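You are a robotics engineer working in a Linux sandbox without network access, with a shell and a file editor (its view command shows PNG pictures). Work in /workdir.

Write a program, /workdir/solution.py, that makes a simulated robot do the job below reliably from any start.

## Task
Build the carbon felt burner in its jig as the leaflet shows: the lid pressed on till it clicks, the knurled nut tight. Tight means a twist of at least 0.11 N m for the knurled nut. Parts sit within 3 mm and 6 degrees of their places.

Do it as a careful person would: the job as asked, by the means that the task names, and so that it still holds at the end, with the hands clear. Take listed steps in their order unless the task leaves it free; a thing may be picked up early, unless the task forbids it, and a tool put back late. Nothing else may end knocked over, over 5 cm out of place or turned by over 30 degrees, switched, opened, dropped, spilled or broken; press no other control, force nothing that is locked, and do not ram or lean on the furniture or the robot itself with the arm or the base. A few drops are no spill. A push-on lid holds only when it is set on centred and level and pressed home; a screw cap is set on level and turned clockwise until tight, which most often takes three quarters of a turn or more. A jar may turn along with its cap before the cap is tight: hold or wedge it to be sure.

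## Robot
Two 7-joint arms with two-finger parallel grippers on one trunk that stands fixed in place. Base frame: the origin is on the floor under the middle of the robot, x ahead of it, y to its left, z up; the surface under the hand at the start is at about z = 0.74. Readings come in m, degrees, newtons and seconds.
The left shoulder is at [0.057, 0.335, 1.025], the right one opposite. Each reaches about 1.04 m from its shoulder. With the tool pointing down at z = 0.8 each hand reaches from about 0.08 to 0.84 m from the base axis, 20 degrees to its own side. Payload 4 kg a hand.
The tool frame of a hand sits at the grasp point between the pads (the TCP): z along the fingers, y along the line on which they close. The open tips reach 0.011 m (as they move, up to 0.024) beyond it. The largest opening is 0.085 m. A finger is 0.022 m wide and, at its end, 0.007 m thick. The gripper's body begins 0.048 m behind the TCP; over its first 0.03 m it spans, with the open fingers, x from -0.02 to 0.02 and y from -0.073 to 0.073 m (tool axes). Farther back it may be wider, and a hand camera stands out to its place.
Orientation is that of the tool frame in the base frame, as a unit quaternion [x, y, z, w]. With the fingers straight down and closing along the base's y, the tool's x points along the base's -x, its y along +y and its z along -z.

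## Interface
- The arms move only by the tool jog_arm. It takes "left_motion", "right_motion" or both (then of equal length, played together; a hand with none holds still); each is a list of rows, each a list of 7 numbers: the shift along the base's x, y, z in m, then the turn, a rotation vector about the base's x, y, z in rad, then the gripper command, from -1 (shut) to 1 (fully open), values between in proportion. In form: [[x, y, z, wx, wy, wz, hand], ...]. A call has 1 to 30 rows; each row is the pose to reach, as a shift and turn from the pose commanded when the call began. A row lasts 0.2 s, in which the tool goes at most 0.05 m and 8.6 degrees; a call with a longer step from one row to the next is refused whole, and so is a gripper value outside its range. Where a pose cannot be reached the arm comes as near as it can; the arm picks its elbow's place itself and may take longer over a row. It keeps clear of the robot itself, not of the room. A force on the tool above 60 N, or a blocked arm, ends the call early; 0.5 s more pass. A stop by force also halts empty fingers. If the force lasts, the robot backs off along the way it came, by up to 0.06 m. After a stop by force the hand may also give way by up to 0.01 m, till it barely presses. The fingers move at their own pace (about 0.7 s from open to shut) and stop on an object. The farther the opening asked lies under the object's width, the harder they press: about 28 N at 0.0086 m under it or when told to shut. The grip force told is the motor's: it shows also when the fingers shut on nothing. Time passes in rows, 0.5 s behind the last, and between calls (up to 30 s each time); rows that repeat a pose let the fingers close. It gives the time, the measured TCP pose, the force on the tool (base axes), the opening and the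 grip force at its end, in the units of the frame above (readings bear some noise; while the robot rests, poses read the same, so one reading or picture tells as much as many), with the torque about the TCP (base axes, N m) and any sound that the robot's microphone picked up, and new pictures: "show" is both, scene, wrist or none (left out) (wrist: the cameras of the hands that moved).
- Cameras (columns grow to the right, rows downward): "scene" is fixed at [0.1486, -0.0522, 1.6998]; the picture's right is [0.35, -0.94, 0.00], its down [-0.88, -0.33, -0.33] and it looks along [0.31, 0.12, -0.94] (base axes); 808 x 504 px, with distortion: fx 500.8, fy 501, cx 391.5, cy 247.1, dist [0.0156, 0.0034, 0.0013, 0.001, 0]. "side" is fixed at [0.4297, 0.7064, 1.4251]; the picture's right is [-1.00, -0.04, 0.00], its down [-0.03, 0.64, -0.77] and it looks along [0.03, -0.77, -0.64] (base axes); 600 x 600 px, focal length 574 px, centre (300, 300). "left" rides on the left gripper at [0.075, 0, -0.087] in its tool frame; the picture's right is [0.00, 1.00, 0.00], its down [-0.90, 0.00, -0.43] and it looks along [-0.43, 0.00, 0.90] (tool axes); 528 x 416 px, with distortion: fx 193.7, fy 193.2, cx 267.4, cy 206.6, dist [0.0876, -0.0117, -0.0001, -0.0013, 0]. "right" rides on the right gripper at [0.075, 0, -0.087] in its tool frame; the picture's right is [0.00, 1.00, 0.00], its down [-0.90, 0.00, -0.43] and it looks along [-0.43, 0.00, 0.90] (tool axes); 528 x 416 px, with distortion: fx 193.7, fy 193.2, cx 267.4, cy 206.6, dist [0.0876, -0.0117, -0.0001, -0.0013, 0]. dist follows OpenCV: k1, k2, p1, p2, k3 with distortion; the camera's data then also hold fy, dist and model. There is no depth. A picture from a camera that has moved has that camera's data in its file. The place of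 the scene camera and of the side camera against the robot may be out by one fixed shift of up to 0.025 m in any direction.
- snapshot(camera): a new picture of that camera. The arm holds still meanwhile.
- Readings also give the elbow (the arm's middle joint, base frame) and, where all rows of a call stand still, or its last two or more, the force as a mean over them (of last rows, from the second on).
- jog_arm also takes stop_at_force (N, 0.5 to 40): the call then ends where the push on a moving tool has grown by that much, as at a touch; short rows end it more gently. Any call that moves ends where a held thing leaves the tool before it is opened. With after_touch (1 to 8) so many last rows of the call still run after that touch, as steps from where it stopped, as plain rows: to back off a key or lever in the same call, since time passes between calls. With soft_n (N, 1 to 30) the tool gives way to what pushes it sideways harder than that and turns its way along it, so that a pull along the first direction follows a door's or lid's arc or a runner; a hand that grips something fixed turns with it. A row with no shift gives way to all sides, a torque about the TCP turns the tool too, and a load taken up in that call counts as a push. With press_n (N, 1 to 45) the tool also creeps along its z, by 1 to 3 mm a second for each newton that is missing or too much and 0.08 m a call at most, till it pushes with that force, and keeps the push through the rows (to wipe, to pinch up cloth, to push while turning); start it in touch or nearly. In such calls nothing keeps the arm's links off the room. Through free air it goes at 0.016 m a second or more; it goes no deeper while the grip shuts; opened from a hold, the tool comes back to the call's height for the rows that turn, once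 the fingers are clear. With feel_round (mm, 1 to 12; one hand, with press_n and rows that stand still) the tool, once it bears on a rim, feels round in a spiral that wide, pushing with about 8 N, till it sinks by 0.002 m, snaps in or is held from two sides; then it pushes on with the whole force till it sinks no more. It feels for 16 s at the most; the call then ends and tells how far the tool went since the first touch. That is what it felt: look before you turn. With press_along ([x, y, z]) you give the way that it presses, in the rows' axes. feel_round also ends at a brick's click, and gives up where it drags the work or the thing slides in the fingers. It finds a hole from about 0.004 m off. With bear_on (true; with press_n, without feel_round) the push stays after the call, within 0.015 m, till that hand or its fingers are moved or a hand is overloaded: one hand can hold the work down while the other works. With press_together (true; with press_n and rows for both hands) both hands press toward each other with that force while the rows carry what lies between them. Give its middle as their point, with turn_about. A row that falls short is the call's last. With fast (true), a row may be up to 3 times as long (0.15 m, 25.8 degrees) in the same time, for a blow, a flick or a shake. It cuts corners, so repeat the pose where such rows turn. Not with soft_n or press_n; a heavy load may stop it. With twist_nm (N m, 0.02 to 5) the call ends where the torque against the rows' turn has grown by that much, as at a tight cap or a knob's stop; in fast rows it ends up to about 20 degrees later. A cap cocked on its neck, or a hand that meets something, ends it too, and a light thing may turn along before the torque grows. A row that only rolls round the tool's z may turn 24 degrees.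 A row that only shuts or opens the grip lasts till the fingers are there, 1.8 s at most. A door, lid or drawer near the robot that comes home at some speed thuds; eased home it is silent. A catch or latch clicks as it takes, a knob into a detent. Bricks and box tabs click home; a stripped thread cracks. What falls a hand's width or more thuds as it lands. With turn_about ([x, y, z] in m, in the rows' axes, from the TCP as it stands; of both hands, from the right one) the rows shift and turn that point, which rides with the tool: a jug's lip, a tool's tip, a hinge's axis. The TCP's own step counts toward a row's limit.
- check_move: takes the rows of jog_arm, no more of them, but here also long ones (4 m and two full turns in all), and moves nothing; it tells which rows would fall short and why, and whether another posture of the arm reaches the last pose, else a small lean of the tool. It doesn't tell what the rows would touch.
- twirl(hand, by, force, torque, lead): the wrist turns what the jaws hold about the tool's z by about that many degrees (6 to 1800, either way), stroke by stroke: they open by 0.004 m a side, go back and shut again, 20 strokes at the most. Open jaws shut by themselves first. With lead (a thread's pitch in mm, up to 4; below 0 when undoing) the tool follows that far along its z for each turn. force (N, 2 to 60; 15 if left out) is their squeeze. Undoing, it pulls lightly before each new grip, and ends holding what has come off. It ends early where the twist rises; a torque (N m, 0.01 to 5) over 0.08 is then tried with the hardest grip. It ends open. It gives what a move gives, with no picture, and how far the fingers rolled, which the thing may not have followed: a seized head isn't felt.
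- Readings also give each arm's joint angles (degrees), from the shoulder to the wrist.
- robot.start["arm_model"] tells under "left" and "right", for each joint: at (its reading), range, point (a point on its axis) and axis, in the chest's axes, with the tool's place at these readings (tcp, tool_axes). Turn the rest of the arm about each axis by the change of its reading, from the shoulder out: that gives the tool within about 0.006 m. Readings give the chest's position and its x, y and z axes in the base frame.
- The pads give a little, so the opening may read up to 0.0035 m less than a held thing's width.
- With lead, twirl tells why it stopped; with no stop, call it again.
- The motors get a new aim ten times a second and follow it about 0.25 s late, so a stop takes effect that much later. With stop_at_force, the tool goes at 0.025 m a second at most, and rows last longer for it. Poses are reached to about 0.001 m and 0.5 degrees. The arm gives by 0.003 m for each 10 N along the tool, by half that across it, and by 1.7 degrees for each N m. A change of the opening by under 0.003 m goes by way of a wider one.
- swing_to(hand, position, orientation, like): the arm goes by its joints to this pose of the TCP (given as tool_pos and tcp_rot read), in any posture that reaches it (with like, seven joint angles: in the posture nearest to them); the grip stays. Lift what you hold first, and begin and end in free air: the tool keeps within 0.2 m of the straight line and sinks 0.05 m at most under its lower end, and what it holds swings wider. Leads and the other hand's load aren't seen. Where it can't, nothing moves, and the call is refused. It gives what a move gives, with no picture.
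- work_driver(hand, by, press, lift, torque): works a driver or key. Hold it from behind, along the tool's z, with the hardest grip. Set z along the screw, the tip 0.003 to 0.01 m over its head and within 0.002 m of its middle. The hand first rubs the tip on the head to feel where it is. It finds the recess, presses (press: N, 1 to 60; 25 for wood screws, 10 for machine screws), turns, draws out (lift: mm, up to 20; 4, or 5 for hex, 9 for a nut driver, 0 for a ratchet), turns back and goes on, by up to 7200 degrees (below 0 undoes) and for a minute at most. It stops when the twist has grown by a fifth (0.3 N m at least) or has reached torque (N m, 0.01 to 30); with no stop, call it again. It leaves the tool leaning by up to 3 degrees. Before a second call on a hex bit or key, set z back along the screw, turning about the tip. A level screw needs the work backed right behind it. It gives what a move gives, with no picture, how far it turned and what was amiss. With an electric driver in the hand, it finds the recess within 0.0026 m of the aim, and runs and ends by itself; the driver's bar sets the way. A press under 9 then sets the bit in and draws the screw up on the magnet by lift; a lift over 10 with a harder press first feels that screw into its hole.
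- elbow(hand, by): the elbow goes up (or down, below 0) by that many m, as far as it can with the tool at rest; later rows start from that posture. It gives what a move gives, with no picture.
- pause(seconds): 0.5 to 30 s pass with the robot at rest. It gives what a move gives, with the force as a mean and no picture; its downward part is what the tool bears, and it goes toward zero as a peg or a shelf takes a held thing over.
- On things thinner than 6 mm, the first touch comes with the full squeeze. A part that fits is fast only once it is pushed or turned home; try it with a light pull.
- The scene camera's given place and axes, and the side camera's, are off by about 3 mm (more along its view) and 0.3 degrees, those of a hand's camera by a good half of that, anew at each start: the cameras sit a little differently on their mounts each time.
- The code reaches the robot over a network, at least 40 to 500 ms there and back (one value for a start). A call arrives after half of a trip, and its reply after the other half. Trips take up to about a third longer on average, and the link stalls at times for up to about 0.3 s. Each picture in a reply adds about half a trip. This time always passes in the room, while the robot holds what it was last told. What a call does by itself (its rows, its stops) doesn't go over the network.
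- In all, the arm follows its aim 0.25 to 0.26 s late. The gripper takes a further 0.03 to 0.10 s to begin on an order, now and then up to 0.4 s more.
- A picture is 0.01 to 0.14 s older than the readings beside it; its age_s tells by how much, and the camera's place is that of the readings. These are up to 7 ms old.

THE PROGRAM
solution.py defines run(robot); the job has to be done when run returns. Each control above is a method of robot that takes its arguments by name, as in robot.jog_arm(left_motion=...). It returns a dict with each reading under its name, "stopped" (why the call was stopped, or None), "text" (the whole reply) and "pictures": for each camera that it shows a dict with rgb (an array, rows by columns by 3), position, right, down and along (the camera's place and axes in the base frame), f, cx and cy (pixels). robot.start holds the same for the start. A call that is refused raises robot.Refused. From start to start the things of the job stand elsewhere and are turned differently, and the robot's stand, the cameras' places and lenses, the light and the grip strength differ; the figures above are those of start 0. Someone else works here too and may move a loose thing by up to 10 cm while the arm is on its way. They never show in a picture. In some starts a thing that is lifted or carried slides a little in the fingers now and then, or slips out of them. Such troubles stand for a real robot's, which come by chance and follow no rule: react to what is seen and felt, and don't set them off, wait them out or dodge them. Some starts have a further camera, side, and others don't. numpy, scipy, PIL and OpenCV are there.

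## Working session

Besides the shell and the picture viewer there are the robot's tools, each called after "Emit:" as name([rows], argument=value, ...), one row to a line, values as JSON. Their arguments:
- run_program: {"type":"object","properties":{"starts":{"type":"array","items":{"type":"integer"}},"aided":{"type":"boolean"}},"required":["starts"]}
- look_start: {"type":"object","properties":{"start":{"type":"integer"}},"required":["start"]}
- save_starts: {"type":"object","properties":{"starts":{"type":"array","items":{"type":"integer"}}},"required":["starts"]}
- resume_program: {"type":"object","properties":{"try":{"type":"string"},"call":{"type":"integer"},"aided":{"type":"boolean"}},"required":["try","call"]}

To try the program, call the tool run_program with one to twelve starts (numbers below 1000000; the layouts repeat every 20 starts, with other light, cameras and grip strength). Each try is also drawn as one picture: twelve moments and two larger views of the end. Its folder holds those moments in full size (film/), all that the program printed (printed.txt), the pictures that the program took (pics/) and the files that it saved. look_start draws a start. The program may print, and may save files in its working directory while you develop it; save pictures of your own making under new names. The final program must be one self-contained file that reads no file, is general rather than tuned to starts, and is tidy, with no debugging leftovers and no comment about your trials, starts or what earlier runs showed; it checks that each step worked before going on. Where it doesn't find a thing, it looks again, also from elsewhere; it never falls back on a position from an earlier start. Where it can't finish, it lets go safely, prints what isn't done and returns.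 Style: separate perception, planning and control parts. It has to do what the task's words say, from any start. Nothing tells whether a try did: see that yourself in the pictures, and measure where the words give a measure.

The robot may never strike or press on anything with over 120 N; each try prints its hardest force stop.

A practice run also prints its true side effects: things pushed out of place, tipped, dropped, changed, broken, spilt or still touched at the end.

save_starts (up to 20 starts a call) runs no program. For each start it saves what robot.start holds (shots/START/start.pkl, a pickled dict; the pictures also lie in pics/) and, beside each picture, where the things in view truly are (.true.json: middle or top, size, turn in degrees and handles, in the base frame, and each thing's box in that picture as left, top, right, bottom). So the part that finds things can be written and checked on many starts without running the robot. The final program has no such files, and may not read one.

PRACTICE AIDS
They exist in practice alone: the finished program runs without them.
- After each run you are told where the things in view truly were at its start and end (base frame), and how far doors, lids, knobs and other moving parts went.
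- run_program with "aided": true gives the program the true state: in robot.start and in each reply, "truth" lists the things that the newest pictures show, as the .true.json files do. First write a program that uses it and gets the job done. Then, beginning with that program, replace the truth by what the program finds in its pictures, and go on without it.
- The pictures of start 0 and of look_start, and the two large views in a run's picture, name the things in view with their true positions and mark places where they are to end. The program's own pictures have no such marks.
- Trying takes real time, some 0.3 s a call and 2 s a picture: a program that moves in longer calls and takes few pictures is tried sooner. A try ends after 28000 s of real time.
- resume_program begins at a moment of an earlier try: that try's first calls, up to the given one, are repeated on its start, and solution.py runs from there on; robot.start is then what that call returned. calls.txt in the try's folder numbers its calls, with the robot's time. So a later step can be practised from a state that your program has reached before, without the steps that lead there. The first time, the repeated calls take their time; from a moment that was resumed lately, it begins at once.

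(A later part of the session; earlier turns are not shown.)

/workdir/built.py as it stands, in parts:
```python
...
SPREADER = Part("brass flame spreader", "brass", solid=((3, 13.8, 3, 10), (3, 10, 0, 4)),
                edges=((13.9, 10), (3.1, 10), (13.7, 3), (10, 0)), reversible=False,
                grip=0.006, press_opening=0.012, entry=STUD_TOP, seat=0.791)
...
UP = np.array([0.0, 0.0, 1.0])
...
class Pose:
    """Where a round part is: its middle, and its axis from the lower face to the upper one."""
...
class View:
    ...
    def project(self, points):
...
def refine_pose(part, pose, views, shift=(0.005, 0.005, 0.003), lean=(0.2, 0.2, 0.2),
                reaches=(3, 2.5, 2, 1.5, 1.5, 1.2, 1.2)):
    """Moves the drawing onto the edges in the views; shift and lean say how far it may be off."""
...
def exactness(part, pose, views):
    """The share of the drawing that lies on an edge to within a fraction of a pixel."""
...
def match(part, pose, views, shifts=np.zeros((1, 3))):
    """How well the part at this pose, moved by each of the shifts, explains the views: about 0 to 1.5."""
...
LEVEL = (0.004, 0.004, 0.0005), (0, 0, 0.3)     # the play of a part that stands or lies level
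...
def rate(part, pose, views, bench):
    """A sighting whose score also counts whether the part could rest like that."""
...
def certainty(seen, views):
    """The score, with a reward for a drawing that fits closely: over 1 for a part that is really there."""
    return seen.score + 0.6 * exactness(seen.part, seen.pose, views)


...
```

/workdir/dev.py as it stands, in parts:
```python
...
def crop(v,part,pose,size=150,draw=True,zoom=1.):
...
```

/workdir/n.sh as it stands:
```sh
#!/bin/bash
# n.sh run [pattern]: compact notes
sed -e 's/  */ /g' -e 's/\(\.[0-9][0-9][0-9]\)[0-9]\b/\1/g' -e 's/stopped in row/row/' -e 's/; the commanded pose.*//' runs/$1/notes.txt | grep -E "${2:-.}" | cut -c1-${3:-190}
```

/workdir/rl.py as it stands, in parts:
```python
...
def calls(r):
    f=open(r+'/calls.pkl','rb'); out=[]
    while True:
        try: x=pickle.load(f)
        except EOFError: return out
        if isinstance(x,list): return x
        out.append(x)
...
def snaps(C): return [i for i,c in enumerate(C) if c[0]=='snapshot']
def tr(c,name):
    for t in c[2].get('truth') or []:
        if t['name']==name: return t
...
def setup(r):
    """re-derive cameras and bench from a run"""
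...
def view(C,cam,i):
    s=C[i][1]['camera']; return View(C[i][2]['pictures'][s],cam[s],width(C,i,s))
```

```bash
cd /workdir && ./n.sh 037_start236 . 200 | sed -n '/BUILT brown/,$p' | grep -v ' wind '
```

```text
250 BUILT brown burner lid [ 0.475 -0.099 0. ] 434.3
258 close gauze cover [ 0.306 -0.172 0.752] [-0.425 0.006 0.905 ] 1.32
270 close gauze cover [ 0.306 -0.172 0.752] [-0.426 0.006 0.904] 1.11
272 grasp right yaw 0 tilt 7 cost 2.15 held [-0.007 0. 0.016] [ 0.309 0. -0.951] (np.float64(1.086188102185257), np.int64(9))
278 closed 0.042 [0.3 0.6 0.5] 39.0
284 set down at [ 0.528 -0.865 -0.821] [-0.1 -0.1 0.3] 0.042
294 close gauze cover [ 0.463 -0.220 0.756 ] [0. 0. 1.] 1.34
296 grasp right yaw 0 tilt 0 cost 2.8 held [0. 0. 0.020] [ 0. 0. -1.] 
302 closed 0.042 [0.2 0.4 0. ] 38.8
305 DROPPED [ 0.462 -0.220 0.865]
311 search brass flame spreader [0.443 0.025 0.756] 0 1.37
311 search gauze cover [ 0.463 -0.286 0.756] 0 1.21
311 search knurled nut [ 0.323 -0.292 0.762] 76 0.62
318 close gauze cover [ 0.463 -0.286 0.756] [ 0. -0. -1.] 1.18
330 close gauze cover [ 0.463 -0.286 0.756] [ 0. -0. -1.] 1.15
333 grasp right yaw 40 tilt 48 cost 12.13 held [0.01 0. 0.021] [0.743 0. 0.669] (np.float64(7.926545874192893), np.int64(69))
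340 closed 0.042 [ 0. -0.1 -0.1] 39.1
347 set down at [-0.234 -0.255 0.111] [0.3 0.4 0.5] 0.042
357 close gauze cover [ 0.473 -0.228 0.755] [0. 0. 1.] 1.32
359 grasp right yaw 0 tilt 0 cost 2.8 held [0. 0. 0.020] [ 0. 0. -1.] 
365 closed 0.042 [0.4 0.5 0.3] 34.9
370 in hand [ 0.363 -0. 20.5 ] [ 0.800 0.535 20.501] 0.95 [ 0.816 0.536 20.502] 0.82 free [ 0.708 0.547 20.519] [ 0.036 -0.000 -0.999] 0.83 0.042
373 down [-0.177 0.291 0.798] [-0.8 -0.7 -0.8] True
379 touch [ 0.030 -0.144 0.094] [ 0.5 -0.2 0.9]
380 BUILT gauze cover [ 0.475 -0.099 0. ] 649.0
390 close brass flame spreader [0.443 0.027 0.756] [ 0. -0. 1.] 1.39
392 grasp left yaw 0 tilt 0 cost 2.77 held [0. 0. 0.023] [ 0. 0. -1.] 
398 closed 0.026 [-0.1 0.5 -0.7] 31.5
402 DROPPED [ 0.472 -0.094 0.865]
411 search brass flame spreader [ 0.446 -0.039 0.756] 0 1.37
411 search knurled nut [ 0.328 -0.296 0.763] 58 0.62
418 close brass flame spreader [ 0.446 -0.038 0.756] [ 0. -0. 1.] 1.34
420 grasp right yaw -90 tilt 0 cost 2.77 held [0. 0. 0.023] [ 0. 0. -1.] 
426 closed 0.027 [-0.5 -0.3 0.3] 39.1
431 in hand [ 0.076 0. 22.998] [-0.246 0.481 22.990] 1.38 [-0.462 0.609 22.988] 1.19 free [-0.252 0.474 24.997] [-0.102 0.000 -0.994] 1.19 0.027
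434 down [0.384 0.000 0.310] [-1.1 0.6 1.2] True
440 touch [ 0.130 -0.144 0.152] [0.2 0.4 1.1]
441 BUILT brass flame spreader [ 0.475 -0.099 0. ] 746.4
449 close knurled nut [ 0.280 -0.364 0.745] [-0. 0. 1.] 1.27
451 grasp right yaw 0 tilt 0 cost 1.43 held [0. 0. 0.021] [ 0. 0. -1.] 
457 closed 0.019 [-0.2 0.2 0.7] 33.2
461 DROPPED [ 0.349 -0.273 0.868]
467 search knurled nut [ 0.358 -0.233 0.757] 0 1.29
474 close knurled nut [ 0.358 -0.233 0.757] [-0. -0. 1.] 1.3
476 grasp right yaw 0 tilt 0 cost 1.43 held [0. 0. 0.021] [ 0. 0. -1.] 
482 closed 0.019 [-0.4 -0.2 0.2] 33.9
487 in hand [ 0.232 -0. 21.999] [ 0.057 0.313 21.997] 1.19 [ 0.311 0.546 21.996] 1.04 free [ 0.053 0.386 22.169] [ 0.041 0.008 -0.999] 1.03 0.019
490 down [ 0.446 -0.015 -4.996] [-0.6 0.4 0.7] False
490 STUCK inf
496 set down at [ 0.499 -0.136 -0.096] [ 0.8 -0.5 0.1] 0.019
506 close knurled nut [ 0.462 -0.205 0.757] [ 0. -0. 1.] 1.31
510 grasp right yaw -20 tilt 54 cost 12.38 held [-0.008 0. 0.023] [-0.809 0. 0.587] (np.float64(8.9), np.int64(-24))
516 closed 0.019 [0.7 0.1 0.3] 29.9
522 set down at [ 0.546 -0.065 0.806] [0.3 0.5 0.8] 0.019
532 close knurled nut [ 0.46 -0.207 0.761] [ 0.999 -0.013 0. ] 1.02
544 close knurled nut [ 0.460 -0.207 0.760] [-1. 0.007 0. ] 0.95
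547 grasp right yaw 179 tilt 9 cost 4.23 held [-0.004 0. 0.021] [ 0.987 0. -0.156] (np.float64(3.544899491703934), np.int64(60))
553 closed 0.019 [-0.6 0.7 0.5] 37.3
554 DROPPED [ 0.467 -0.207 0.802]
562 search knurled nut [ 0.437 -0.205 0.757] 0 1.33
569 close knurled nut [ 0.437 -0.204 0.757] [-0. -0. 1.] 1.3
571 grasp right yaw 0 tilt 53 cost 12.38 held [-0.008 0. 0.023] [-0.809 0. 0.587] (np.float64(8.9), np.int64(-24))
577 closed 0.019 [-0.9 0.6 0.3] 35.9
583 set down at [-0.654 1.834 0.106] [ 0. 0.6 -0.4] 0.019
593 close knurled nut [ 0.458 -0.200 0.761] [ 0.999 -0.021 0. ] 1.0
605 close knurled nut [ 0.459 -0.200 0.760] [-0.999 0.017 0. ] 0.95
608 grasp right yaw 178 tilt 9 cost 4.23 held [-0.004 0. 0.021] [ 0.987 0. -0.156] (np.float64(3.544899491703934), np.int64(60))
614 closed 0.02 [-0.2 0.5 0. ] 34.7
621 set down at [-0.067 0.885 -1.175] [-0.1 0.6 -0.6] 0.02
631 close knurled nut [ 0.463 -0.205 0.757] [-0. -0. 1.] 1.31
633 grasp right yaw 0 tilt 0 cost 1.43 held [0. 0. 0.021] [ 0. 0. -1.] 
639 closed 0.019 [ 0.2 -0.4 1.1] 33.8
644 in hand [ 0.772 -0. 22.288] [ 0.823 0.537 22.283] 1.17 [ 1.066 0.579 22.272] 1.05 free [ 0.824 0.566 22.247] [ 0.059 0.005 -0.998] 1.1 0.019
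647 down [ 0.385 0.713 -4.877] [-2.2 -1.7 2. ] False
647 STUCK inf
653 set down at [0.238 0.392 0.022] [-0.5 -0.1 0.6] 0.019
663 close knurled nut [ 0.462 -0.205 0.757] [-0. -0. 1.] 1.31
667 grasp right yaw -19 tilt 53 cost 12.38 held [-0.008 0. 0.023] [-0.809 0. 0.587] (np.float64(8.9), np.int64(-24))
673 closed 0.019 [-0.4 0.3 -0.4] 32.0
679 set down at [-0.254 -0.165 -0.293] [ 0. -0.1 0.2] 0.018
689 close knurled nut [ 0.461 -0.207 0.761] [ 1. -0.001 0. ] 1.01
701 close knurled nut [ 0.461 -0.207 0.760] [ 1. -0.000 0. ] 0.95
704 grasp right yaw 179 tilt 8 cost 4.23 held [-0.004 0. 0.021] [ 0.987 0. -0.156] (np.float64(3.544899491703934), np.int64(60))
710 closed 0.020 [-0.6 0. 0.5] 33.8
717 set down at [-0.167 -0.514 0.124] [ 0.6 0.1 -0.4] 0.020
727 close knurled nut [ 0.462 -0.206 0.757] [-0. -0. 1.] 1.31
729 grasp right yaw 0 tilt 0 cost 1.43 held [0. 0. 0.021] [ 0. 0. -1.] 
735 closed 0.019 [-0.1 -0.4 0.5] 34.3
738 DROPPED [ 0.462 -0.206 0.865]
744 search knurled nut [ 0.454 -0.270 0.757] 0 1.28
751 close knurled nut [ 0.454 -0.270 0.757] [-0. 0. 1.] 1.3
753 grasp right yaw 0 tilt 0 cost 1.43 held [0. 0. 0.021] [ 0. 0. -1.] 
759 closed 0.019 [ 0. -0.5 -0.2] 34.6
764 in hand [-0.828 -0. 21.199] [-0.755 0.489 21.194] 1.17 [-0.45 0.636 21.192] 1.07 free [-0.762 0.556 21.195] [ 0.071 0.001 -0.997] 1.08 0.019
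767 down [ 0.233 0.118 -0.093] [-0.8 -0.5 0.1] True
769 twirl [ 0.475 -0.099 0.830] ['time: 1304.2', 'fingers rolled: 1030.0', 'strokes: 6']
772 twirl [ 0.475 -0.101 0.832] ['time: 1378.2', 'fingers rolled: 950.0', 'strokes: 6']
775 twirl [ 0.475 -0.100 0.830] ['time: 1415.0', 'fingers rolled: 193.0', 'strokes: 4', 'stopped: the twist at the wrist rose to the torque asked for']
785 touch [0.030 0.155 0.068] [-0.3 -0.7 0.4]
793 tighten 0.17 True 0.019 [-0.02 0.01 0.23] -4.013 40.0
796 BUILT knurled nut [ 0.475 -0.099 0. ] 1455.8
```

```bash
cd /workdir && cat rl.py; cat src/e_fit.py
```

```text
from dev import *
def calls(r):
    f=open(r+'/calls.pkl','rb'); out=[]
    while True:
        try: x=pickle.load(f)
        except EOFError: return out
        if isinstance(x,list): return x
        out.append(x)
def cams(r):
    import re
    out={}
    for l in open(r+'/notes.txt'):
        m=re.match(r'\s*\d+ (left|right) offset \[(.*?)\] mount \[(.*?)\]',l)
        if m: out[m.group(1)]=np.array(m.group(2).split(),float)/1e3
    return out
def snaps(C): return [i for i,c in enumerate(C) if c[0]=='snapshot']
def tr(c,name):
    for t in c[2].get('truth') or []:
        if t['name']==name: return t
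def width(C,i,s):
    while s+'_width' not in C[i][2]: i-=1
    return C[i][2][s+'_width']
def setup(r):
    """re-derive cameras and bench from a run"""
    f=r+'/setup.pkl'
    C=calls(r)
    if os.path.exists(f):
        cam,bench=pickle.load(open(f,'rb')); bench.built=[]; return C,cam,bench
    off=cams(r); cam={s:Camera(offset=off[s]) for s in off}; S=snaps(C); bench=None; allv=[]
    for s in ('left','right'):
        idx=[i for i in S if C[i][1]['camera']==s][:10]
        V=lambda i:View(C[i][2]['pictures'][s],cam[s],width(C,i,s))
        bench=bench or find_bench([V(idx[0])])
        cam[s].mount=calibrate_mount([V(i) for i in idx[1:6]],bench)
        own=[V(i) for i in idx]; learn_colours(cam[s],own,bench); allv+=own
    refine_board(bench,allv); bench.leaflet=find_leaflet(allv)
    idx=[i for i in S if C[i][1]['camera']=='right'][10:12]
    bench.tin=measure_tin(bench,[View(C[i][2]['pictures']['right'],cam['right'],width(C,i,'right')) for i in idx])
    pickle.dump((cam,bench),open(f,'wb')); return C,cam,bench
def view(C,cam,i):
    s=C[i][1]['camera']; return View(C[i][2]['pictures'][s],cam[s],width(C,i,s))
# ======================================================================================
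# Perception: fitting the drawing of a part to pictures
# ======================================================================================

def hidden_by(solid, points, eye):
    """Which points, in a part's own frame and in mm, the part hides from the eye."""
    ray = eye - points
    a = (ray[:, :2] ** 2).sum(1) + 1e-9
    b = (points[:, :2] * ray[:, :2]).sum(1)
    c = (points[:, :2] ** 2).sum(1)
    rise = np.where(abs(ray[:, 2]) < 1e-6, 1e-6, ray[:, 2])
    hidden = np.zeros(len(points), bool)
    for inner, outer, bottom, top in solid:
        ends = np.sort([(bottom + 0.9 - points[:, 2]) / rise, (top - 0.9 - points[:, 2]) / rise], 0).clip(0, 1)
        far = (a * ends ** 2 + 2 * b * ends + c).max(0)
        t = np.clip(-b / a, ends[0], ends[1])
        near = a * t * t + 2 * b * t + c
        hidden |= (ends[1] > ends[0]) & (far > (inner + 0.5) ** 2) & (near < (outer - 0.5) ** 2)
    return hidden


@dataclass
class Outline:
    """Points on the visible lines of a part, in the base frame."""
    points: np.ndarray
    tangents: np.ndarray
    outward: np.ndarray
    curve: np.ndarray       # which line of the drawing each point is on
    bright: np.ndarray      # a thin bright line rather than an edge
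    weight: np.ndarray


@lru_cache(maxsize=None)
def circle_points(part):
    """Rows of radius, angle, height, curve, whether it is a bright line, whether a line and an edge coincide."""
    rows = []
    for index, (radius, height) in enumerate(part.edges + part.lines):
        doubled = any(abs(radius - r) < 1 and abs(height - z) < 1 for r, z in part.edges) and \
            any(abs(radius - r) < 1 and abs(height - z) < 1 for r, z in part.lines)
        number = 2 * int(20 * np.clip(radius / part.radius / 1000, 0.4, 1))
        rows += [(radius, (k + 0.5) * 2 * np.pi / number, height, index, index >= len(part.edges), doubled)
                 for k in range(number)]
    return np.array(rows, float)


def eye_frame(part, pose, view):
    """A frame of the part whose first axis points toward the camera, and the camera in it, in mm."""
    eye = (view.position - pose.centre) * 1000
    toward = unit(eye - (eye @ pose.axis) * pose.axis + 1e-9)
    frame = np.stack([toward, np.cross(pose.axis, toward), pose.axis])
    return frame, frame @ eye + part.height * 500 * UP


def outline(part, pose, view):
    frame, eye = eye_frame(part, pose, view)
    half = part.height * 500
    radius, angle, height, curve, bright, doubled = circle_points(part).T
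    facing = (height - half) * (eye[2] - half) > 0
    rows = np.c_[radius, angle, height, curve, bright, np.where(facing, 1, 0.5), 0 * angle]
    rows = rows[(doubled == 0) | (facing == (bright > 0))]
    _, radius, bottom, top = part.solid[0]
    if eye[0] > 3 * radius:
        number = int(np.clip(5 * (top - bottom) / radius, 2, 12))
        flanks = [(radius, side * np.arccos(radius / eye[0]), height, curve[-1] + 1, 0, 0.7, 1)
                  for side in (-1, 1) for height in np.linspace(bottom, top, number + 2)[1:-1]]
        rows = np.vstack([rows, flanks])
    outward = np.stack([np.cos(rows[:, 1]), np.sin(rows[:, 1]), np.zeros(len(rows))], 1)
    local = rows[:, :1] * outward + rows[:, 2:3] * UP
    shown = ~hidden_by(part.solid + part.cover, local, eye)
    rows, outward, local = rows[shown], outward[shown], local[shown]
    tangents = np.where(rows[:, 6:] > 0, UP, outward[:, [1, 0, 2]] * [-1, 1, 0])
    return Outline(pose.centre + (local - half * UP) @ frame / 1000, tangents @ frame, outward @ frame,
                   rows[:, 3].astype(int), rows[:, 4] > 0, rows[:, 5])


def image_normals(view, points, tangents):
    uv = view.project(points)
    along = unit(view.project(points + 1e-4 * tangents) - uv + 1e-12)
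    return uv, np.stack([-along[..., 1], along[..., 0]], -1)


def edge_offsets(view, points, tangents, reach, bright=False):
    """For each point: the pixels to the best edge across it, its clarity, and pixels per metre of shift."""
    uv, normal = image_normals(view, points, tangents)
    steps = np.arange(-reach - 0.25, reach + 0.3, 0.25)
    line = uv[:, None] + steps[None, :, None] * normal[:, None]
    gx, gy = (sample(g, line, cv2.INTER_CUBIC) for g in view.gradient)
    strength = np.linalg.norm(gx * normal[:, None, :1] + gy * normal[:, None, 1:], axis=2)
    if np.any(bright):
        middle, left, right = (sample(view.blue, line[bright] + k * normal[bright, None], cv2.INTER_CUBIC)
                               for k in (0, -1.5, 1.5))
        strength[bright] = np.maximum(middle - (left + right) / 2, 0)
    inner = strength[:, 1:-1]
    peaks = (inner >= strength[:, :-2]) & (inner > strength[:, 2:])
    appeal = peaks * np.sqrt(inner) * np.exp(-(steps[1:-1] / reach) ** 2)
    best, row = appeal.argmax(1) + 1, np.arange(len(uv))
    before, peak, after = (strength[row, best + k] for k in (-1, 0, 1))
    found = (appeal.max(1) > 0) & (sample(view.free, uv, cv2.INTER_NEAREST) > 0)
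    offset = steps[best] + 0.125 * (before - after) / np.minimum(before - 2 * peak + after, -1e-9)
    gain = np.stack([((view.project(points + 1e-5 * e) - uv) * normal).sum(1) * 1e5 for e in np.eye(3)], 1)
    return np.where(found, offset, 0), found * peak ** 2 / (peak ** 2 + 0.04 ** 2), gain


def refine_pose(part, pose, views, shift=(0.005, 0.005, 0.003), lean=(0.2, 0.2, 0.2),
                reaches=(3, 2.5, 2, 1.5, 1.5, 1.2, 1.2)):
    """Moves the drawing onto the edges in the views; shift and lean say how far it may be off."""
    curves = len(part.edges) + len(part.lines) + 1
    spread = np.r_[shift, lean, [0.0001] * curves] + 1e-8
    moved = np.zeros(len(spread))
    for reach in reaches:
        normal, pull = np.diag(spread ** -2), -moved / spread ** 2
        for view in views:
            shape = outline(part, pose, view)
            points = shape.points + shape.outward * moved[6:][shape.curve, None]
            offset, clarity, gain = edge_offsets(view, points, shape.tangents, reach, shape.bright)
            jacobian = np.c_[gain, np.cross(points - pose.centre, gain),
                             np.eye(curves)[shape.curve] * (gain * shape.outward).sum(1, keepdims=True)]
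            weight = shape.weight * clarity / (1 + (offset / (0.4 * reach)) ** 2)
            normal += jacobian.T @ (jacobian * weight[:, None])
            pull += jacobian.T @ (weight * offset)
        step = np.linalg.solve(normal, pull)
        moved += step
        pose = Pose(pose.centre + step[:3], Rotation.from_rotvec(step[3:6]).apply(pose.axis))
    return pose


RING = np.array([heading(15 * k + 7.5) for k in range(24)])


def surface_points(part, pose, view):
    """Points on the part's end face and flank, with how squarely the camera sees each."""
    frame, eye = eye_frame(part, pose, view)
    inner, outer, bottom, top = part.solid[-1] if eye[2] > part.height * 500 else part.solid[0]
    level = top if eye[2] > part.height * 500 else bottom
    face = RING * (inner + outer) / 2 + level * UP
    _, radius, bottom, top = part.solid[0]
    near = RING[RING[:, 0] > 0.5] * radius
    flank = np.vstack([near + (bottom + share * (top - bottom)) * UP for share in (0.25, 0.5, 0.75)])
    slant = abs(unit(eye - level * UP))
    weight = np.r_[np.full(len(face), slant[2] ** 2), np.full(len(flank), 0.5 * slant[0] ** 2)]
    return pose.centre + (np.vstack([face, flank]) / 1000 - part.height / 2 * UP) @ frame, weight


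def surround_pixels(part, pose, view):
    """Pixels just outside of the part's silhouette."""
    gap = 0.001 + 3 * np.linalg.norm(view.position - pose.centre) / view.focal[0]
    ends = np.vstack([RING * (part.radius + gap) + side * (part.height + gap) / 2 * UP for side in (-1, 1)])
    uv = view.project(pose.centre + ends @ frame_about(pose.axis)).astype(np.float32)
    return cv2.convexHull(uv)[:, 0]


def exactness(part, pose, views):
    """The share of the drawing that lies on an edge to within a fraction of a pixel."""
    hits, weights = [], []
    for view in views:
        shape = outline(part, pose, view)
        offset, clarity, _ = edge_offsets(view, shape.points, shape.tangents, 1.5, shape.bright)
        hits.append(clarity * np.exp(-(offset / 0.7) ** 2))
        weights.append(shape.weight * view.sees(shape.points) + 1e-9)
    return np.average(np.concatenate(hits), weights=np.concatenate(weights))


def match(part, pose, views, shifts=np.zeros((1, 3))):
    """How well the part at this pose, moved by each of the shifts, explains the views: about 0 to 1.5."""
    totals, counts = np.zeros((3, len(shifts))), np.full((3, len(shifts)), 1e-6)
    for view in views:
        slide = (view.project(pose.centre + shifts) - view.project(pose.centre))[:, None].astype(np.float32)
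        shape = outline(part, pose, view)
        uv, normal = image_normals(view, shape.points, shape.tangents)
        doubled = np.stack([normal[:, 0] ** 2 - normal[:, 1] ** 2, 2 * normal[:, 0] * normal[:, 1]], 1)
        looks = view.materials[part.material]
        surface, squareness = surface_points(part, pose, view)
        surface, outside = view.project(surface), surround_pixels(part, pose, view)
        terms = ((uv, shape.weight, (sample(view.edge_field, uv + slide) * doubled).sum(2)),
                 (surface, squareness, sample(looks, surface + slide)),
                 (outside, np.ones(len(outside)), sample(looks, outside + slide)))
        for k, (pixels, weight, values) in enumerate(terms):
            totals[k] += values @ weight
            counts[k] += np.maximum(sample(view.free, pixels + slide, cv2.INTER_NEAREST) @ weight, 0.3 * weight.sum())
    edges, inside, outside = totals / counts
    return edges + 0.6 * (inside - outside)
```

```bash
cd /workdir && cat > b1.py <<'EOF'
from rl import *
C=calls('runs/037_start236')
last=None
for i,c in enumerate(C):
    t=tr(c,'brass flame spreader')
    if t:
        k=(tuple(t['centre']),t.get('tilt'))
        if last is None or k[1]!=last[1]: print(i,c[0],t)
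        last=k
EOF
python3 b1.py | cut -c1-330; python3 -c "
from rl import *
C=calls('runs/037_start236'); print([i for i in snaps(C) if 380<i<450])
C=calls('runs/037_start220'); print([i for i in snaps(C) if 420<i<520])"
```

```text
0 swing_to {'name': 'brass flame spreader', 'centre': [0.444, 0.027, 0.757], 'size': [0.028, 0.027, 0.01], 'yaw': 34.0, 'tilt': 0, 'foot_top_z': [0.752, 0.762]}
401 jog_arm {'name': 'brass flame spreader', 'centre': [0.447, -0.039, 0.757], 'size': [0.028, 0.027, 0.01], 'yaw': -8.0, 'tilt': 180, 'foot_top_z': [0.752, 0.762]}
[385, 389, 398, 406, 408, 410, 413, 417, 426, 430, 444, 448]
[427, 431, 435, 439, 443, 455, 457, 459, 462, 466, 470, 474, 478, 482, 486, 490, 494, 498, 502, 506, 510, 514, 518]
```

```bash
cd /workdir && cat > b2.py <<'EOF'
from rl import *
r='runs/037_start236'
C,cam,bench=setup(r)
ims=[]
for idx,p in (((385,389),[0.444,0.027,0.757]),((413,417),[0.447,-0.039,0.757])):
    row=[]
    for i in idx:
        v=view(C,cam,i); uv=v.project(np.array(p,float)[None])[0]
        rgb=C[i][2]['pictures'][C[i][1]['camera']]['rgb']
        x,y=int(uv[0]),int(uv[1]); row.append(cv2.resize(np.ascontiguousarray(rgb[y-40:y+40,x-40:x+40]),None,fx=6,fy=6,interpolation=cv2.INTER_CUBIC))
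    ims.append(np.hstack(row))
    views=[view(C,cam,i) for i in idx]
    for ax in (UP,-UP):
        pose=refine_pose(SPREADER,Pose(np.array(p,float),ax),views,*LEVEL)
        s=rate(SPREADER,pose,views,bench); print(idx,ax,pose.centre,s.score,exactness(SPREADER,pose,views),certainty(s,views))
cv2.imwrite('v/spr236.png',np.vstack(ims)[...,::-1])
EOF
python3 b2.py
```

```text
(385, 389) [0. 0. 1.] [0.44 0.03 0.76] 1.3882853696810382 0.6033917707749702 1.7503204321460204
(385, 389) [-0. -0. -1.] [0.44 0.03 0.76] 1.1350243597419083 0.3720129676611672 1.3582321403386086
(413, 417) [0. 0. 1.] [ 0.45 -0.04  0.76] 1.340444992443732 0.45278412278280594 1.6121154661134156
(413, 417) [-0. -0. -1.] [ 0.45 -0.04  0.76] 1.2155791162000824 0.5379030338206852 1.5383209364924935
```

View /workdir/v/spr236.png

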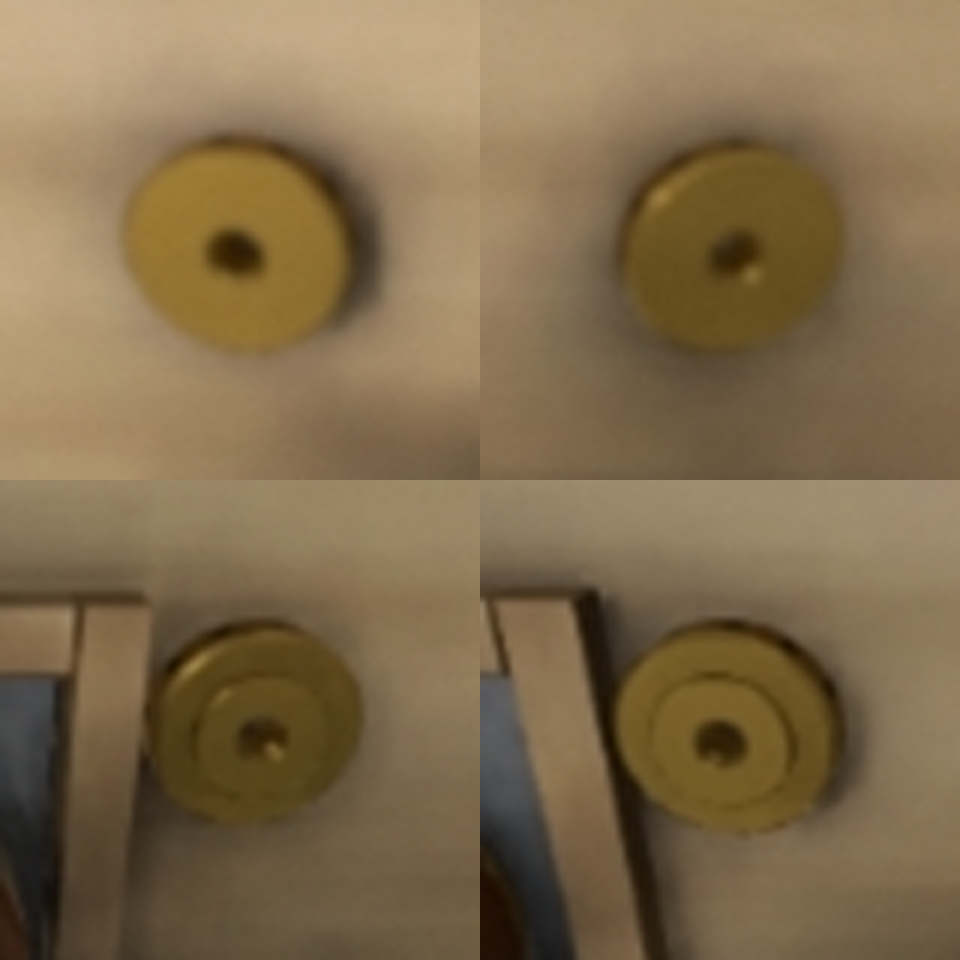

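```bash
cd /workdir; cat dims.py | head -60; cat dev.py; cat x_flip.py; cat x_drop.py; cat src/c_view.py
```

```text
import numpy as np, cv2, pickle, sys
from scipy.spatial.transform import Rotation as Rot
from cam0 import Cam
from sheet import sheet
from scipy.ndimage import map_coordinates
def prep(c):
    L=np.log(c.rgb.astype(np.float32)+20); L=cv2.GaussianBlur(L,(0,0),0.6)
    m=L.mean(2,keepdims=True); L=m+2*(L-m)
    c.g=np.dstack([cv2.Sobel(L,cv2.CV_32F,1,0,ksize=1)/2,cv2.Sobel(L,cv2.CV_32F,0,1,ksize=1)/2])
    c.c0=c.c.copy(); c.R0=c.R.copy(); return c
def samp(im,uv):
    uv=uv.astype(np.float32); f=lambda a: cv2.remap(a,uv[...,0],uv[...,1],cv2.INTER_CUBIC)
    return f(im[...,:3].copy()),f(im[...,3:].copy())
def hidden(rings,P,C,eps=0.35):
    D=C-P; out=np.zeros(len(P),bool)
    a=D[:,0]**2+D[:,1]**2+1e-12; b=P[:,0]*D[:,0]+P[:,1]*D[:,1]; c=P[:,0]**2+P[:,1]**2
    for ri,ro,z0,z1 in rings:
        t0=(z0+eps-P[:,2])/D[:,2]; t1=(z1-eps-P[:,2])/D[:,2]; lo=np.maximum(np.minimum(t0,t1),0); hi=np.minimum(np.maximum(t0,t1),1)
        rho=lambda t: np.sqrt(a*t*t+2*b*t+c)
        out|=(hi>lo)&(np.maximum(rho(lo),rho(hi))>ri+eps)&(rho(np.clip(-b/a,lo,hi))<ro-eps)
    return out
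def outline(rings,edges,sides,c,ax,cam,n=48):
    d=(cam.c-c)*1e3; zc=d@ax; e1=d-zc*ax; rc=np.linalg.norm(e1); e1/=rc; B=np.stack([e1,np.cross(ax,e1),ax])
    ph=(np.arange(n)+.5)*2*np.pi/n; P=[];T=[];I=[]
    for i,(r,z) in enumerate(edges):
        P.append(np.c_[r*np.cos(ph),r*np.sin(ph),z+0*ph]); T.append(np.c_[-np.sin(ph),np.cos(ph),0*ph]); I+=[i]*n
    for j,(r,z0,z1) in enumerate(sides):
        if rc>3*r:
          for s in (1,-1):
            a=s*np.arccos(r/rc); z=np.linspace(z0,z1,10)[1:-1]
            P.append(np.c_[r*np.cos(a)+0*z,r*np.sin(a)+0*z,z]); T.append(np.c_[0*z,0*z,1+0*z]); I+=[len(edges)+j]*8
    P=np.vstack(P);T=np.vstack(T);I=np.array(I); ok=~hidden(rings,P,np.array([rc,0,zc]))
    rad=P*[1,1,0]; rad/=np.linalg.norm(rad,axis=1)[:,None]
    return c+P[ok]@B/1e3,T[ok]@B,rad[ok]@B,I[ok]
def measure(cam,X,T,reach):
    uv=cam.proj(X); t=cam.proj(X+T*1e-4)-uv; t/=np.linalg.norm(t,axis=1)[:,None]; n=np.c_[-t[:,1],t[:,0]]
    o=np.arange(-reach-.25,reach+.3,0.25); gx,gy=samp(cam.g,uv[:,None]+o[None,:,None]*n[:,None])
    e=np.linalg.norm(gx*n[:,None,:1]+gy*n[:,None,1:],axis=2)
    pk=(e[:,1:-1]>=e[:,:-2])&(e[:,1:-1]>e[:,2:]); s=pk*np.sqrt(e[:,1:-1])*np.exp(-.5*(o[1:-1]/(0.7*reach))**2)
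    k=s.argmax(1)+1; i=np.arange(len(k)); a,b,c=e[i,k-1],e[i,k],e[i,k+1]
    d=o[k]+0.125*(a-c)/np.minimum(a-2*b+c,-1e-9); w=(s.max(1)>0)*b*b/(b*b+0.06**2)
    G=np.stack([((cam.proj(X+v*1e-5)-uv)*n).sum(1)*1e2 for v in np.eye(3)],1)
    return uv,np.where(w>0,d,0),w,G
def fit(rings,edges,sides,c,ax,cams,sig,mount=None,its=(3,3,2,2,1.5,1.5,1.2,1.2,1.2)):
    edges=np.array(edges,float); sides=np.array(sides,float).reshape(-1,3); ne=len(edges); ns=len(sides); c=np.array(c,float); ax=np.array(ax,float)
    mount=np.zeros(6) if mount is None else mount.copy()
    S=np.r_[sig['p'],[sig['a']]*3,[sig['r']]*(ne+ns),np.broadcast_to(sig['z'],ne),sig['m']]+1e-7; tot=np.zeros(len(S))
    for reach in its:
        H=np.diag(1/S**2); g=-tot/S**2; res=[]
        for cam in cams:
            cam.c=cam.c0+cam.R0.T@mount[:3]/1e3; cam.R=Rot.from_rotvec(-mount[3:]).as_matrix()@cam.R0
            X,T,rad,I=outline(rings,edges,sides,c,ax,cam); uv,d,w,G=measure(cam,X,T,reach)
            one=np.eye(ne+ns)[I]
            J=np.c_[G,np.cross((X-c)*1e3,G),one*(G*rad).sum(1)[:,None],one[:,:ne]*(G@ax)[:,None],-G@cam.R.T,-np.cross((X-cam.c)*1e3,G)@cam.R.T]
            w=w/(1+(d/(0.4*reach))**2)/1.0**2; H+=J.T@(J*w[:,None]); g+=J.T@(w*d); res.append((uv,d,w,I))
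        x=np.linalg.solve(H,g); tot+=x
        c=c+x[:3]/1e3; ax=Rot.from_rotvec(x[3:6]).apply(ax); edges[:,0]+=x[6:6+ne]; sides[:,0]+=x[6+ne:6+ne+ns]; edges[:,1]+=x[6+ne+ns:6+2*ne+ns]; mount+=x[-6:]
    return c,ax,edges,sides,mount,res
def draw(cams,res,half=60,sc=3):
    out=[]
import glob,pickle,sys,time,os
src='\n\n'.join(open(f).read() for f in sorted(glob.glob('/workdir/src/*.py')))
open('/workdir/built.py','w').write(src.rstrip()+'\n')
from built import *
from sheet import sheet
np.set_printoptions(precision=2,suppress=True,linewidth=200)
def load(r): return pickle.load(open(r+'/log.pkl','rb'))
def mk(l,cam): return View(l['pic'],cam,l['read'][l['side']+'_width'])
def truth(L):
    T={}
    for l in L:
        for t in l['truth'] or []: T.setdefault(t['name'],t)
    return T
R8=sorted(glob.glob('/workdir/runs/008_*')); R7=sorted(glob.glob('/workdir/runs/007_*'))
def crop(v,part,pose,size=150,draw=True,zoom=1.):
    uv=v.project(pose.centre); h=(max(part.radius*2,part.height)*0.92/np.linalg.norm(v.position-pose.centre)*193+3)*zoom; sc=size/2/h
    im=cv2.warpAffine(v.rgb,np.array([[sc,0,size/2-uv[0]*sc],[0,sc,size/2-uv[1]*sc]]),(size,size),flags=cv2.INTER_CUBIC)
    im=((im/255.)**.75*255).astype(np.uint8)
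    if draw:
        o=outline(part,pose,v)
        for p,b,s in zip((v.project(o.points)-uv)*sc+size/2,o.bright,v.sees(o.points)):
            x,y=np.round(p).astype(int)
            if s and 0<=x<size-1 and 0<=y<size-1: im[y:y+2,x:x+2]=(255,0,255) if b else (0,255,0)
    return im
def tof(l,name):
    for t in l['truth'] or []:
        if t['name']==name: return t

def _run(robot):
    job = Job(robot); job.lookout.get_ready(); note('READY')
    def truth(part):
        for h in job.hands.values():
            if not h.parked: h.look(); return [(t['centre'], t['tilt']) for t in h.reply.get('truth') or [] if t['name'] == part.name]
    for part in (GAUZE, SPREADER, LID):
        # tips it over by hand: grips it at a slant, turns it and lets it fall
        for attempt in range(2):
            pose = job.lookout.locate(part)
            if pose.tilt > 170: break
            plan = job.choose(part, Pose(pose.centre, -pose.axis), True)
            if plan is None: note('no plan'); break
            hand, grasp, end = plan
            if job.pick(hand, Pose(pose.centre, -pose.axis), grasp):
                hand.move(hand.aim + 0.02 * UP, pace=0.006); job.set_down(hand, part, grasp, *end)
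            note('TIPPED', part.name, truth(part))
            if part is LID and attempt == 0:
                pose = job.lookout.locate(part); job.stand_up(part, Pose(pose.centre, -pose.axis)); note('TIPPED', part.name, truth(part)); break
        for attempt in range(4):
            pose = job.lookout.locate(part)
            note('SEEN', part.name, pose.tilt)
            if pose.tilt < 1: break
            job.stand_up(part, pose); note('STOOD', part.name, truth(part))
    job.withdraw()

_carry = Job.carry; _done = set()
def _faulty(self, hand, part, grasp):
    if part in _done: return _carry(self, hand, part, grasp)
    _done.add(part)
    rng = np.random.default_rng(int(abs(self.bench.tin[0]) * 1e7) + PARTS.index(part))
    start, end = np.r_[hand.aim[:2], TRAVEL_HEIGHT], self.bench.tin + TRAVEL_HEIGHT * UP
    short = rng.choice([0.0, 0.004, 0.012, 0.025, 0.04, 0.06, 0.5])
    if rng.random() < 0.3: return _carry(self, hand, part, grasp)
    hand.move(hand.aim + 0.02 * UP, pace=0.006)
    hand.travel(end + unit(start - end) * min(short, np.linalg.norm(start - end)), TOOL_DOWN, pace=0.025)
    w = hand.opening; hand.grip(grasp.opening); hand.grip(w); hand.look()
    note('INJECT', part.name, short, [(t['centre'], t['tilt']) for t in hand.reply.get('truth') or [] if t['name'] == part.name])
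    raise Dropped(hand.position)
Job.carry = _faulty
# ======================================================================================
# Perception: pictures
# ======================================================================================

CAMERA_IN_TOOL = np.array([0.075, 0.0, -0.087])
CAMERA_AXES_IN_TOOL = np.array([[0.0, 1.0, 0.0], [-0.9026, 0.0, -0.4305], [-0.4305, 0.0, 0.9026]])
PACKING = 4096


def packed(image):
    """An image of values within 8 of zero, in half the memory; sample() unpacks it."""
    return np.round(image * PACKING).astype(np.int16)


def sample(image, uv, how=cv2.INTER_LINEAR):
    """The image's values at pixel positions of any shape; zero outside of it."""
    flat = np.asarray(uv, np.float32).reshape(-1, 2)
    count = len(flat)
    grid = np.concatenate([flat, np.zeros((512 - count % 512, 2), np.float32)]).reshape(-1, 512, 2)
    values = cv2.remap(image, grid, None, how)
    if image.dtype == np.int16:
        values = values * np.float32(1 / PACKING)
    return values.reshape((-1,) + image.shape[2:])[:count].reshape(uv.shape[:-1] + image.shape[2:])


def blur(image, sigma):
    return cv2.GaussianBlur(image, (0, 0), sigma)


def masked_blur(image, mask, sigma):
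    weight = mask.astype(np.float32)
    return blur(image * weight, sigma) / (blur(weight, sigma) + 1e-4)


def ramp(value, low, high):
    """0 at low, 1 at high, flat beyond."""
    return np.clip((value - low) / (high - low), 0, 1)


@dataclass
class Camera:
    """What is learnt about a hand's camera in the course of the job."""
    mount: np.ndarray = field(default_factory=lambda: np.zeros(6))      # shift and turn in its own axes
    offset: np.ndarray = field(default_factory=lambda: np.zeros(3))     # from its told place to the arm's reading
    wood: np.ndarray = None                                             # the colours of board and mat
    mat: np.ndarray = None


class View:
    """A picture of a hand's camera, with the camera's pose and the pixels that the gripper leaves free."""

    def __init__(self, picture, camera, width):
        self.camera = camera
        self.rgb = np.asarray(picture["rgb"])[..., :3]
        self.focal = np.array([picture["f"], picture.get("fy", picture["f"])], float)
        self.principal = np.array([picture["cx"], picture["cy"]], float)
        self.distortion = np.array(picture.get("dist", np.zeros(5)), float)
        left, _, right = np.linalg.svd(np.array([picture["right"], picture["down"], picture["along"]], float))
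        self.told_axes, self.told_position = left @ right, np.array(picture["position"], float)
        self.tool_rotation = self.told_axes.T @ CAMERA_AXES_IN_TOOL
        self.set_mount(camera.mount)
        self.free = self._free_pixels(width)

    @property
    def tool_position(self):
        return self.told_position + self.camera.offset - self.tool_rotation @ CAMERA_IN_TOOL

    def set_mount(self, mount):
        self.position = self.told_position + self.camera.offset + mount[:3] @ self.told_axes
        self.axes = Rotation.from_rotvec(-mount[3:]).as_matrix() @ self.told_axes

    def project(self, points):
        local = (points - self.position) @ self.axes.T
        depth = np.maximum(local[..., 2], 0.004)
        x, y = np.clip(local[..., 0] / depth, -2, 2), np.clip(local[..., 1] / depth, -2, 2)
        k1, k2, p1, p2, k3 = self.distortion
        r2 = np.minimum(x * x + y * y, 3.2)
        gain = 1 + r2 * (k1 + r2 * (k2 + r2 * k3))
        bent = np.stack([x * gain + 2 * p1 * x * y + p2 * (r2 + 2 * x * x),
                         y * gain + 2 * p2 * x * y + p1 * (r2 + 2 * y * y)], -1)
        return bent * self.focal + self.principal

    def sees(self, points):
        return sample(self.free, self.project(points), cv2.INTER_NEAREST) > 0

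    def _free_pixels(self, width):
        free = np.ones(self.rgb.shape[:2], np.uint8)
        for hull in gripper_hulls(width):
            mix = np.linspace(0, 1, 5)[:, None, None, None]
            points = (mix * hull[:, None] + (1 - mix) * hull).reshape(-1, 3)
            uv = self.project(self.tool_position + points @ self.tool_rotation.T)
            cv2.fillConvexPoly(free, cv2.convexHull(np.round(uv).astype(np.int32)), 0)
        return cv2.erode(free, np.ones((7, 7), np.uint8), borderValue=0)

    def colour(self):
        """Brightness, red against green and yellow against blue, as logarithms."""
        red, green, blue = cv2.split(blur(np.log(self.rgb.astype(np.float32) + 12), 0.7))
        return cv2.merge([(red + green + blue) / 3, red - green, (red + green) / 2 - blue])

    def tones(self):
        """Brightness against the wood's; hue from wood (0) to mat (1); tint, which is 0 on both."""
        colour = self.colour() - self.camera.wood.astype(np.float32)
        span = (self.camera.mat - self.camera.wood)[1:].astype(np.float32)
        hue = colour[..., 1:] @ span / (span @ span)
        tint = colour[..., 1:] @ unit(np.array([-span[1], span[0]]))
        return colour[..., 0], hue, tint

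    @cached_property
    def materials(self):
        """For each material, how much each pixel looks like it."""
        light, hue, tint = self.tones()
        grey = ramp(tint, 0.02, 0.055) * ramp(hue, -0.1, 0.2)
        looks = {"brass": ramp(tint, -0.05, -0.13),
                 "brown": ramp(hue, -0.1, -0.45) * ramp(tint, -0.05, 0.0) * ramp(light, 0.0, -0.3) ** 0.25,
                 "black": grey * ramp(light, -0.5, -0.75),
                 "white": grey * ramp(light, -0.35, 0.0),
                 "steel": grey * ramp(light, -1.0, -0.65)}
        return {name: packed(look * self.free) for name, look in looks.items()}

    @cached_property
    def gradient(self):
        """Along columns and along rows, each for the three tones."""
        light, hue, tint = self.tones()
        mixed = cv2.merge([light, 0.45 * hue, 2.0 * tint])
        return [packed(cv2.Sobel(mixed, cv2.CV_32F, 1 - k, k, ksize=1) / 2) for k in (0, 1)]

    @cached_property
    def blue(self):
        """The channel in which a steel rim is brighter than all round it."""
        return packed(self.colour() @ [1, 0, -2 / 3])

    @cached_property
    def edge_field(self):
        """Each pixel's edge direction as a doubled angle; the length nears 1 on a clean edge."""
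        gx, gy = (slope * np.float32(1 / PACKING) for slope in self.gradient)
        xx, yy, xy = (blur((a * b).sum(2), 0.8) for a, b in ((gx, gx), (gy, gy), (gx, gy)))
        size = np.sqrt(xx + yy + 1e-9)
        scale = self.free / size / (size + 0.03)
        return packed(cv2.merge([(xx - yy) * scale, 2 * xy * scale]))
```

```bash
cd /workdir && sed -n '398,412p' runs/037_start236/calls.txt | cut -c1-150; cat > b3.py <<'EOF'
from rl import *
r='runs/037_start236'
C,cam,bench=setup(r)
views=[view(C,cam,i) for i in (413,417)]
p=np.array([0.447,-0.039,0.757])
res=[]
for rb in np.arange(7.5,10.1,0.25):
  for zb in (1,2,3,4,5):
    part=replace(SPREADER,solid=((3,13.8,zb,10),(3,rb,0,zb+1)),edges=((13.9,10),(3.1,10),(13.7,zb),(rb,0),(3.1,0)))
    pose=refine_pose(part,Pose(p,-UP),views,*LEVEL)
    res.append((exactness(part,pose,views)*0.6+match(part,pose,views)[0],rb,zb,exactness(part,pose,views),pose.centre*1e3))
for x in sorted(res,key=lambda x:-x[0])[:8]: print(x)
ims=[]
for i,pp in ((406,p),(408,p),(410,p),(426,p),(430,None),(389,np.array([0.444,0.027,0.757])),(398,np.array([0.444,0.027,0.757]))):
    v=view(C,cam,i)
    if pp is None: pp=np.array(tr(C[i],SPREADER.name)['centre'])
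    ims.append(crop(v,SPREADER,Pose(pp),size=250,draw=False))
ims.append(ims[-1]*0)
cv2.imwrite('v/spr236b.png',np.vstack([np.hstack(ims[:4]),np.hstack(ims[4:])])[...,::-1])
EOF
python3 b3.py
```

```text
398 675.0 s jog_arm
399 675.3 s snapshot
400 677.0 s jog_arm
401 678.3 s jog_arm
402 680.5 s jog_arm
403 681.4 s jog_arm
404 682.9 s jog_arm
405 688.0 s swing_to
406 690.7 s jog_arm
407 690.9 s snapshot
408 692.8 s jog_arm
409 693.0 s snapshot
410 694.8 s jog_arm
411 695.0 s snapshot
412 701.1 s jog_arm
(np.float64(1.6159648707326713), np.float64(8.25), 3, np.float64(0.6203289828942848), array([447.34, -38.43, 756.78]))
(np.float64(1.6077820629031792), np.float64(8.0), 3, np.float64(0.6081984434563377), array([447.34, -38.43, 756.78]))
(np.float64(1.6013323775230173), np.float64(8.25), 2, np.float64(0.6020382763167863), array([447.3 , -38.4 , 756.49]))
(np.float64(1.6002599578994214), np.float64(8.25), 4, np.float64(0.5903016565211463), array([447.41, -38.41, 757.16]))
(np.float64(1.600035718735863), np.float64(8.5), 3, np.float64(0.5992639913977251), array([447.36, -38.45, 756.82]))
(np.float64(1.5959233621386182), np.float64(8.0), 2, np.float64(0.5931259668465817), array([447.28, -38.41, 756.46]))
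(np.float64(1.587678604937763), np.float64(8.5), 4, np.float64(0.571736044339274), array([447.42, -38.44, 757.2 ]))
(np.float64(1.5868453114731074), np.float64(8.0), 4, np.float64(0.5717662632156643), array([447.39, -38.42, 757.18]))
```

View /workdir/v/spr236b.png

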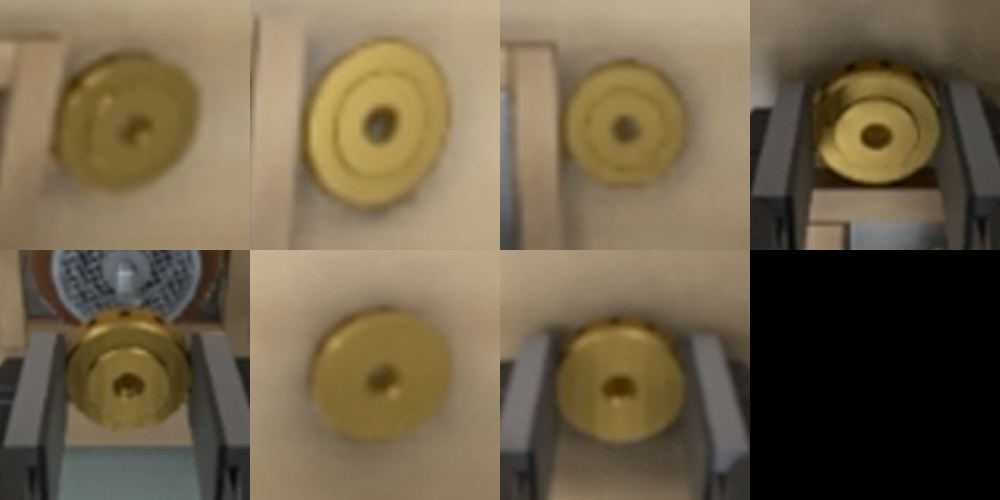

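```bash
cd /workdir && ls -d runs/*/ | wc -l; for r in runs/0[123]*; do [ -f $r/calls.pkl ] && [ -f $r/notes.txt ] && grep -q "BUILT brass flame" $r/notes.txt && grep -q " left offset" $r/notes.txt && echo -n "$(basename $r)$([ -f $r/setup.pkl ] && echo '*') "; done; echo; nproc; cat src/f_bench.py | sed -n 1,70p
```

```text
101
015_start0* 015_start10* 016_start61* 016_start67* 016_start68* 016_start69* 016_start72* 016_start74* 018_start62* 018_start63* 018_start64* 018_start65* 018_start66* 018_start71* 018_start73* 018_start75* 018_start76* 018_start77* 020_start83* 022_start100 022_start101 022_start104 022_start106 022_start109 022_start110 022_start118 022_start119 024_start211 024_start215 037_start220 037_start221 037_start224 037_start226 037_start227 037_start231 037_start235 037_start236* 037_start237 037_start239 
2
# ======================================================================================
# Perception: the board, the jig and the leaflet
# ======================================================================================

@dataclass
class Bench:
    """The things that stay where they are."""
    board: np.ndarray           # the middle of the board, at z = 0
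    yaw: float
    tin: np.ndarray             # the foot of the tin's axis, at z = 0
    leaflet: tuple = None       # the middle of its lower edge, and the direction in which it leans away
    built: list = field(default_factory=list)       # the parts that are in the burner

    def on_board(self, points):
        """Points in the board's own frame."""
        return (points - self.board) @ turn(UP, self.yaw)

    def height(self, points, margin=0.0):
        """The top of the table, board or jig under each point."""
        local = self.on_board(points)[..., :2]
        from_tin = abs(local - self.on_board(self.tin)[:2]).max(-1)
        return np.where(from_tin < JIG_HALF + margin, JIG_TOP,
                        np.where((abs(local) < BOARD_HALF + margin).all(-1), BOARD_TOP, TABLE_TOP))

    def in_jig(self, points):
        return abs(self.on_board(points) - self.on_board(self.tin))[..., :2].max(-1) < TIN_HALF

    def ground(self, points):
        """What a loose part could rest on under each point: the height, with the burner as it now stands."""
        inside = self.in_jig(points)
        top = np.where(inside, TUBE.seat, self.height(points))
        if inside.any():
            radius = 1000 * np.linalg.norm((points - self.tin)[..., :2], axis=-1)
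            for part in [TIN] + self.built:
                for inner, outer, _, high in part.solid:
                    over = (radius > inner - 1) & (radius < outer + 1)
                    top = np.where(over, np.maximum(top, part.seat + high / 1000), top)
        return top

    def leaflet_gap(self, points):
        """How far each point is from the leaflet's wedge; negative inside."""
        if self.leaflet is None:
            return np.ones(points.shape[:-1])
        foot, away = self.leaflet
        lean = np.radians(LEAFLET_LEAN)
        relative = points - foot
        before = relative[..., 2] * np.sin(lean) - relative @ away * np.cos(lean)
        beside = abs(relative @ np.cross(UP, away)) - LEAFLET_HALF
        return np.maximum(np.maximum(before, beside), points[..., 2] - LEAFLET_TOP)


class Plan:
    """A grid over the table, for laying pictures onto level planes."""

    def __init__(self, step, x=(0.12, 0.95), y=(-0.6, 0.6)):
        self.step = step
        self.points = np.stack(np.broadcast_arrays(np.arange(*x, step)[:, None], np.arange(*y, step), 0.0), -1)

    def lay(self, views, picture_of, height):
        """The mean over the views of picture_of(view) at each grid point, and how much it was seen."""
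        points = self.points + np.asarray(height)[..., None] * UP
        total = weights = 0
        for view in views:
            uv = view.project(points)
            weight = sample(view.free, uv, cv2.INTER_NEAREST) * 0.08 / ((points - view.position) ** 2).sum(-1)
            total, weights = total + weight * sample(picture_of(view), uv), weights + weight
        return (total / (weights + 1e-6)).astype(np.float32), weights

    def best_pattern(self, image, pattern, size, yaws):
        """The place and yaw at which pattern(x, y), which reaches size from its middle, fits the image best."""
```

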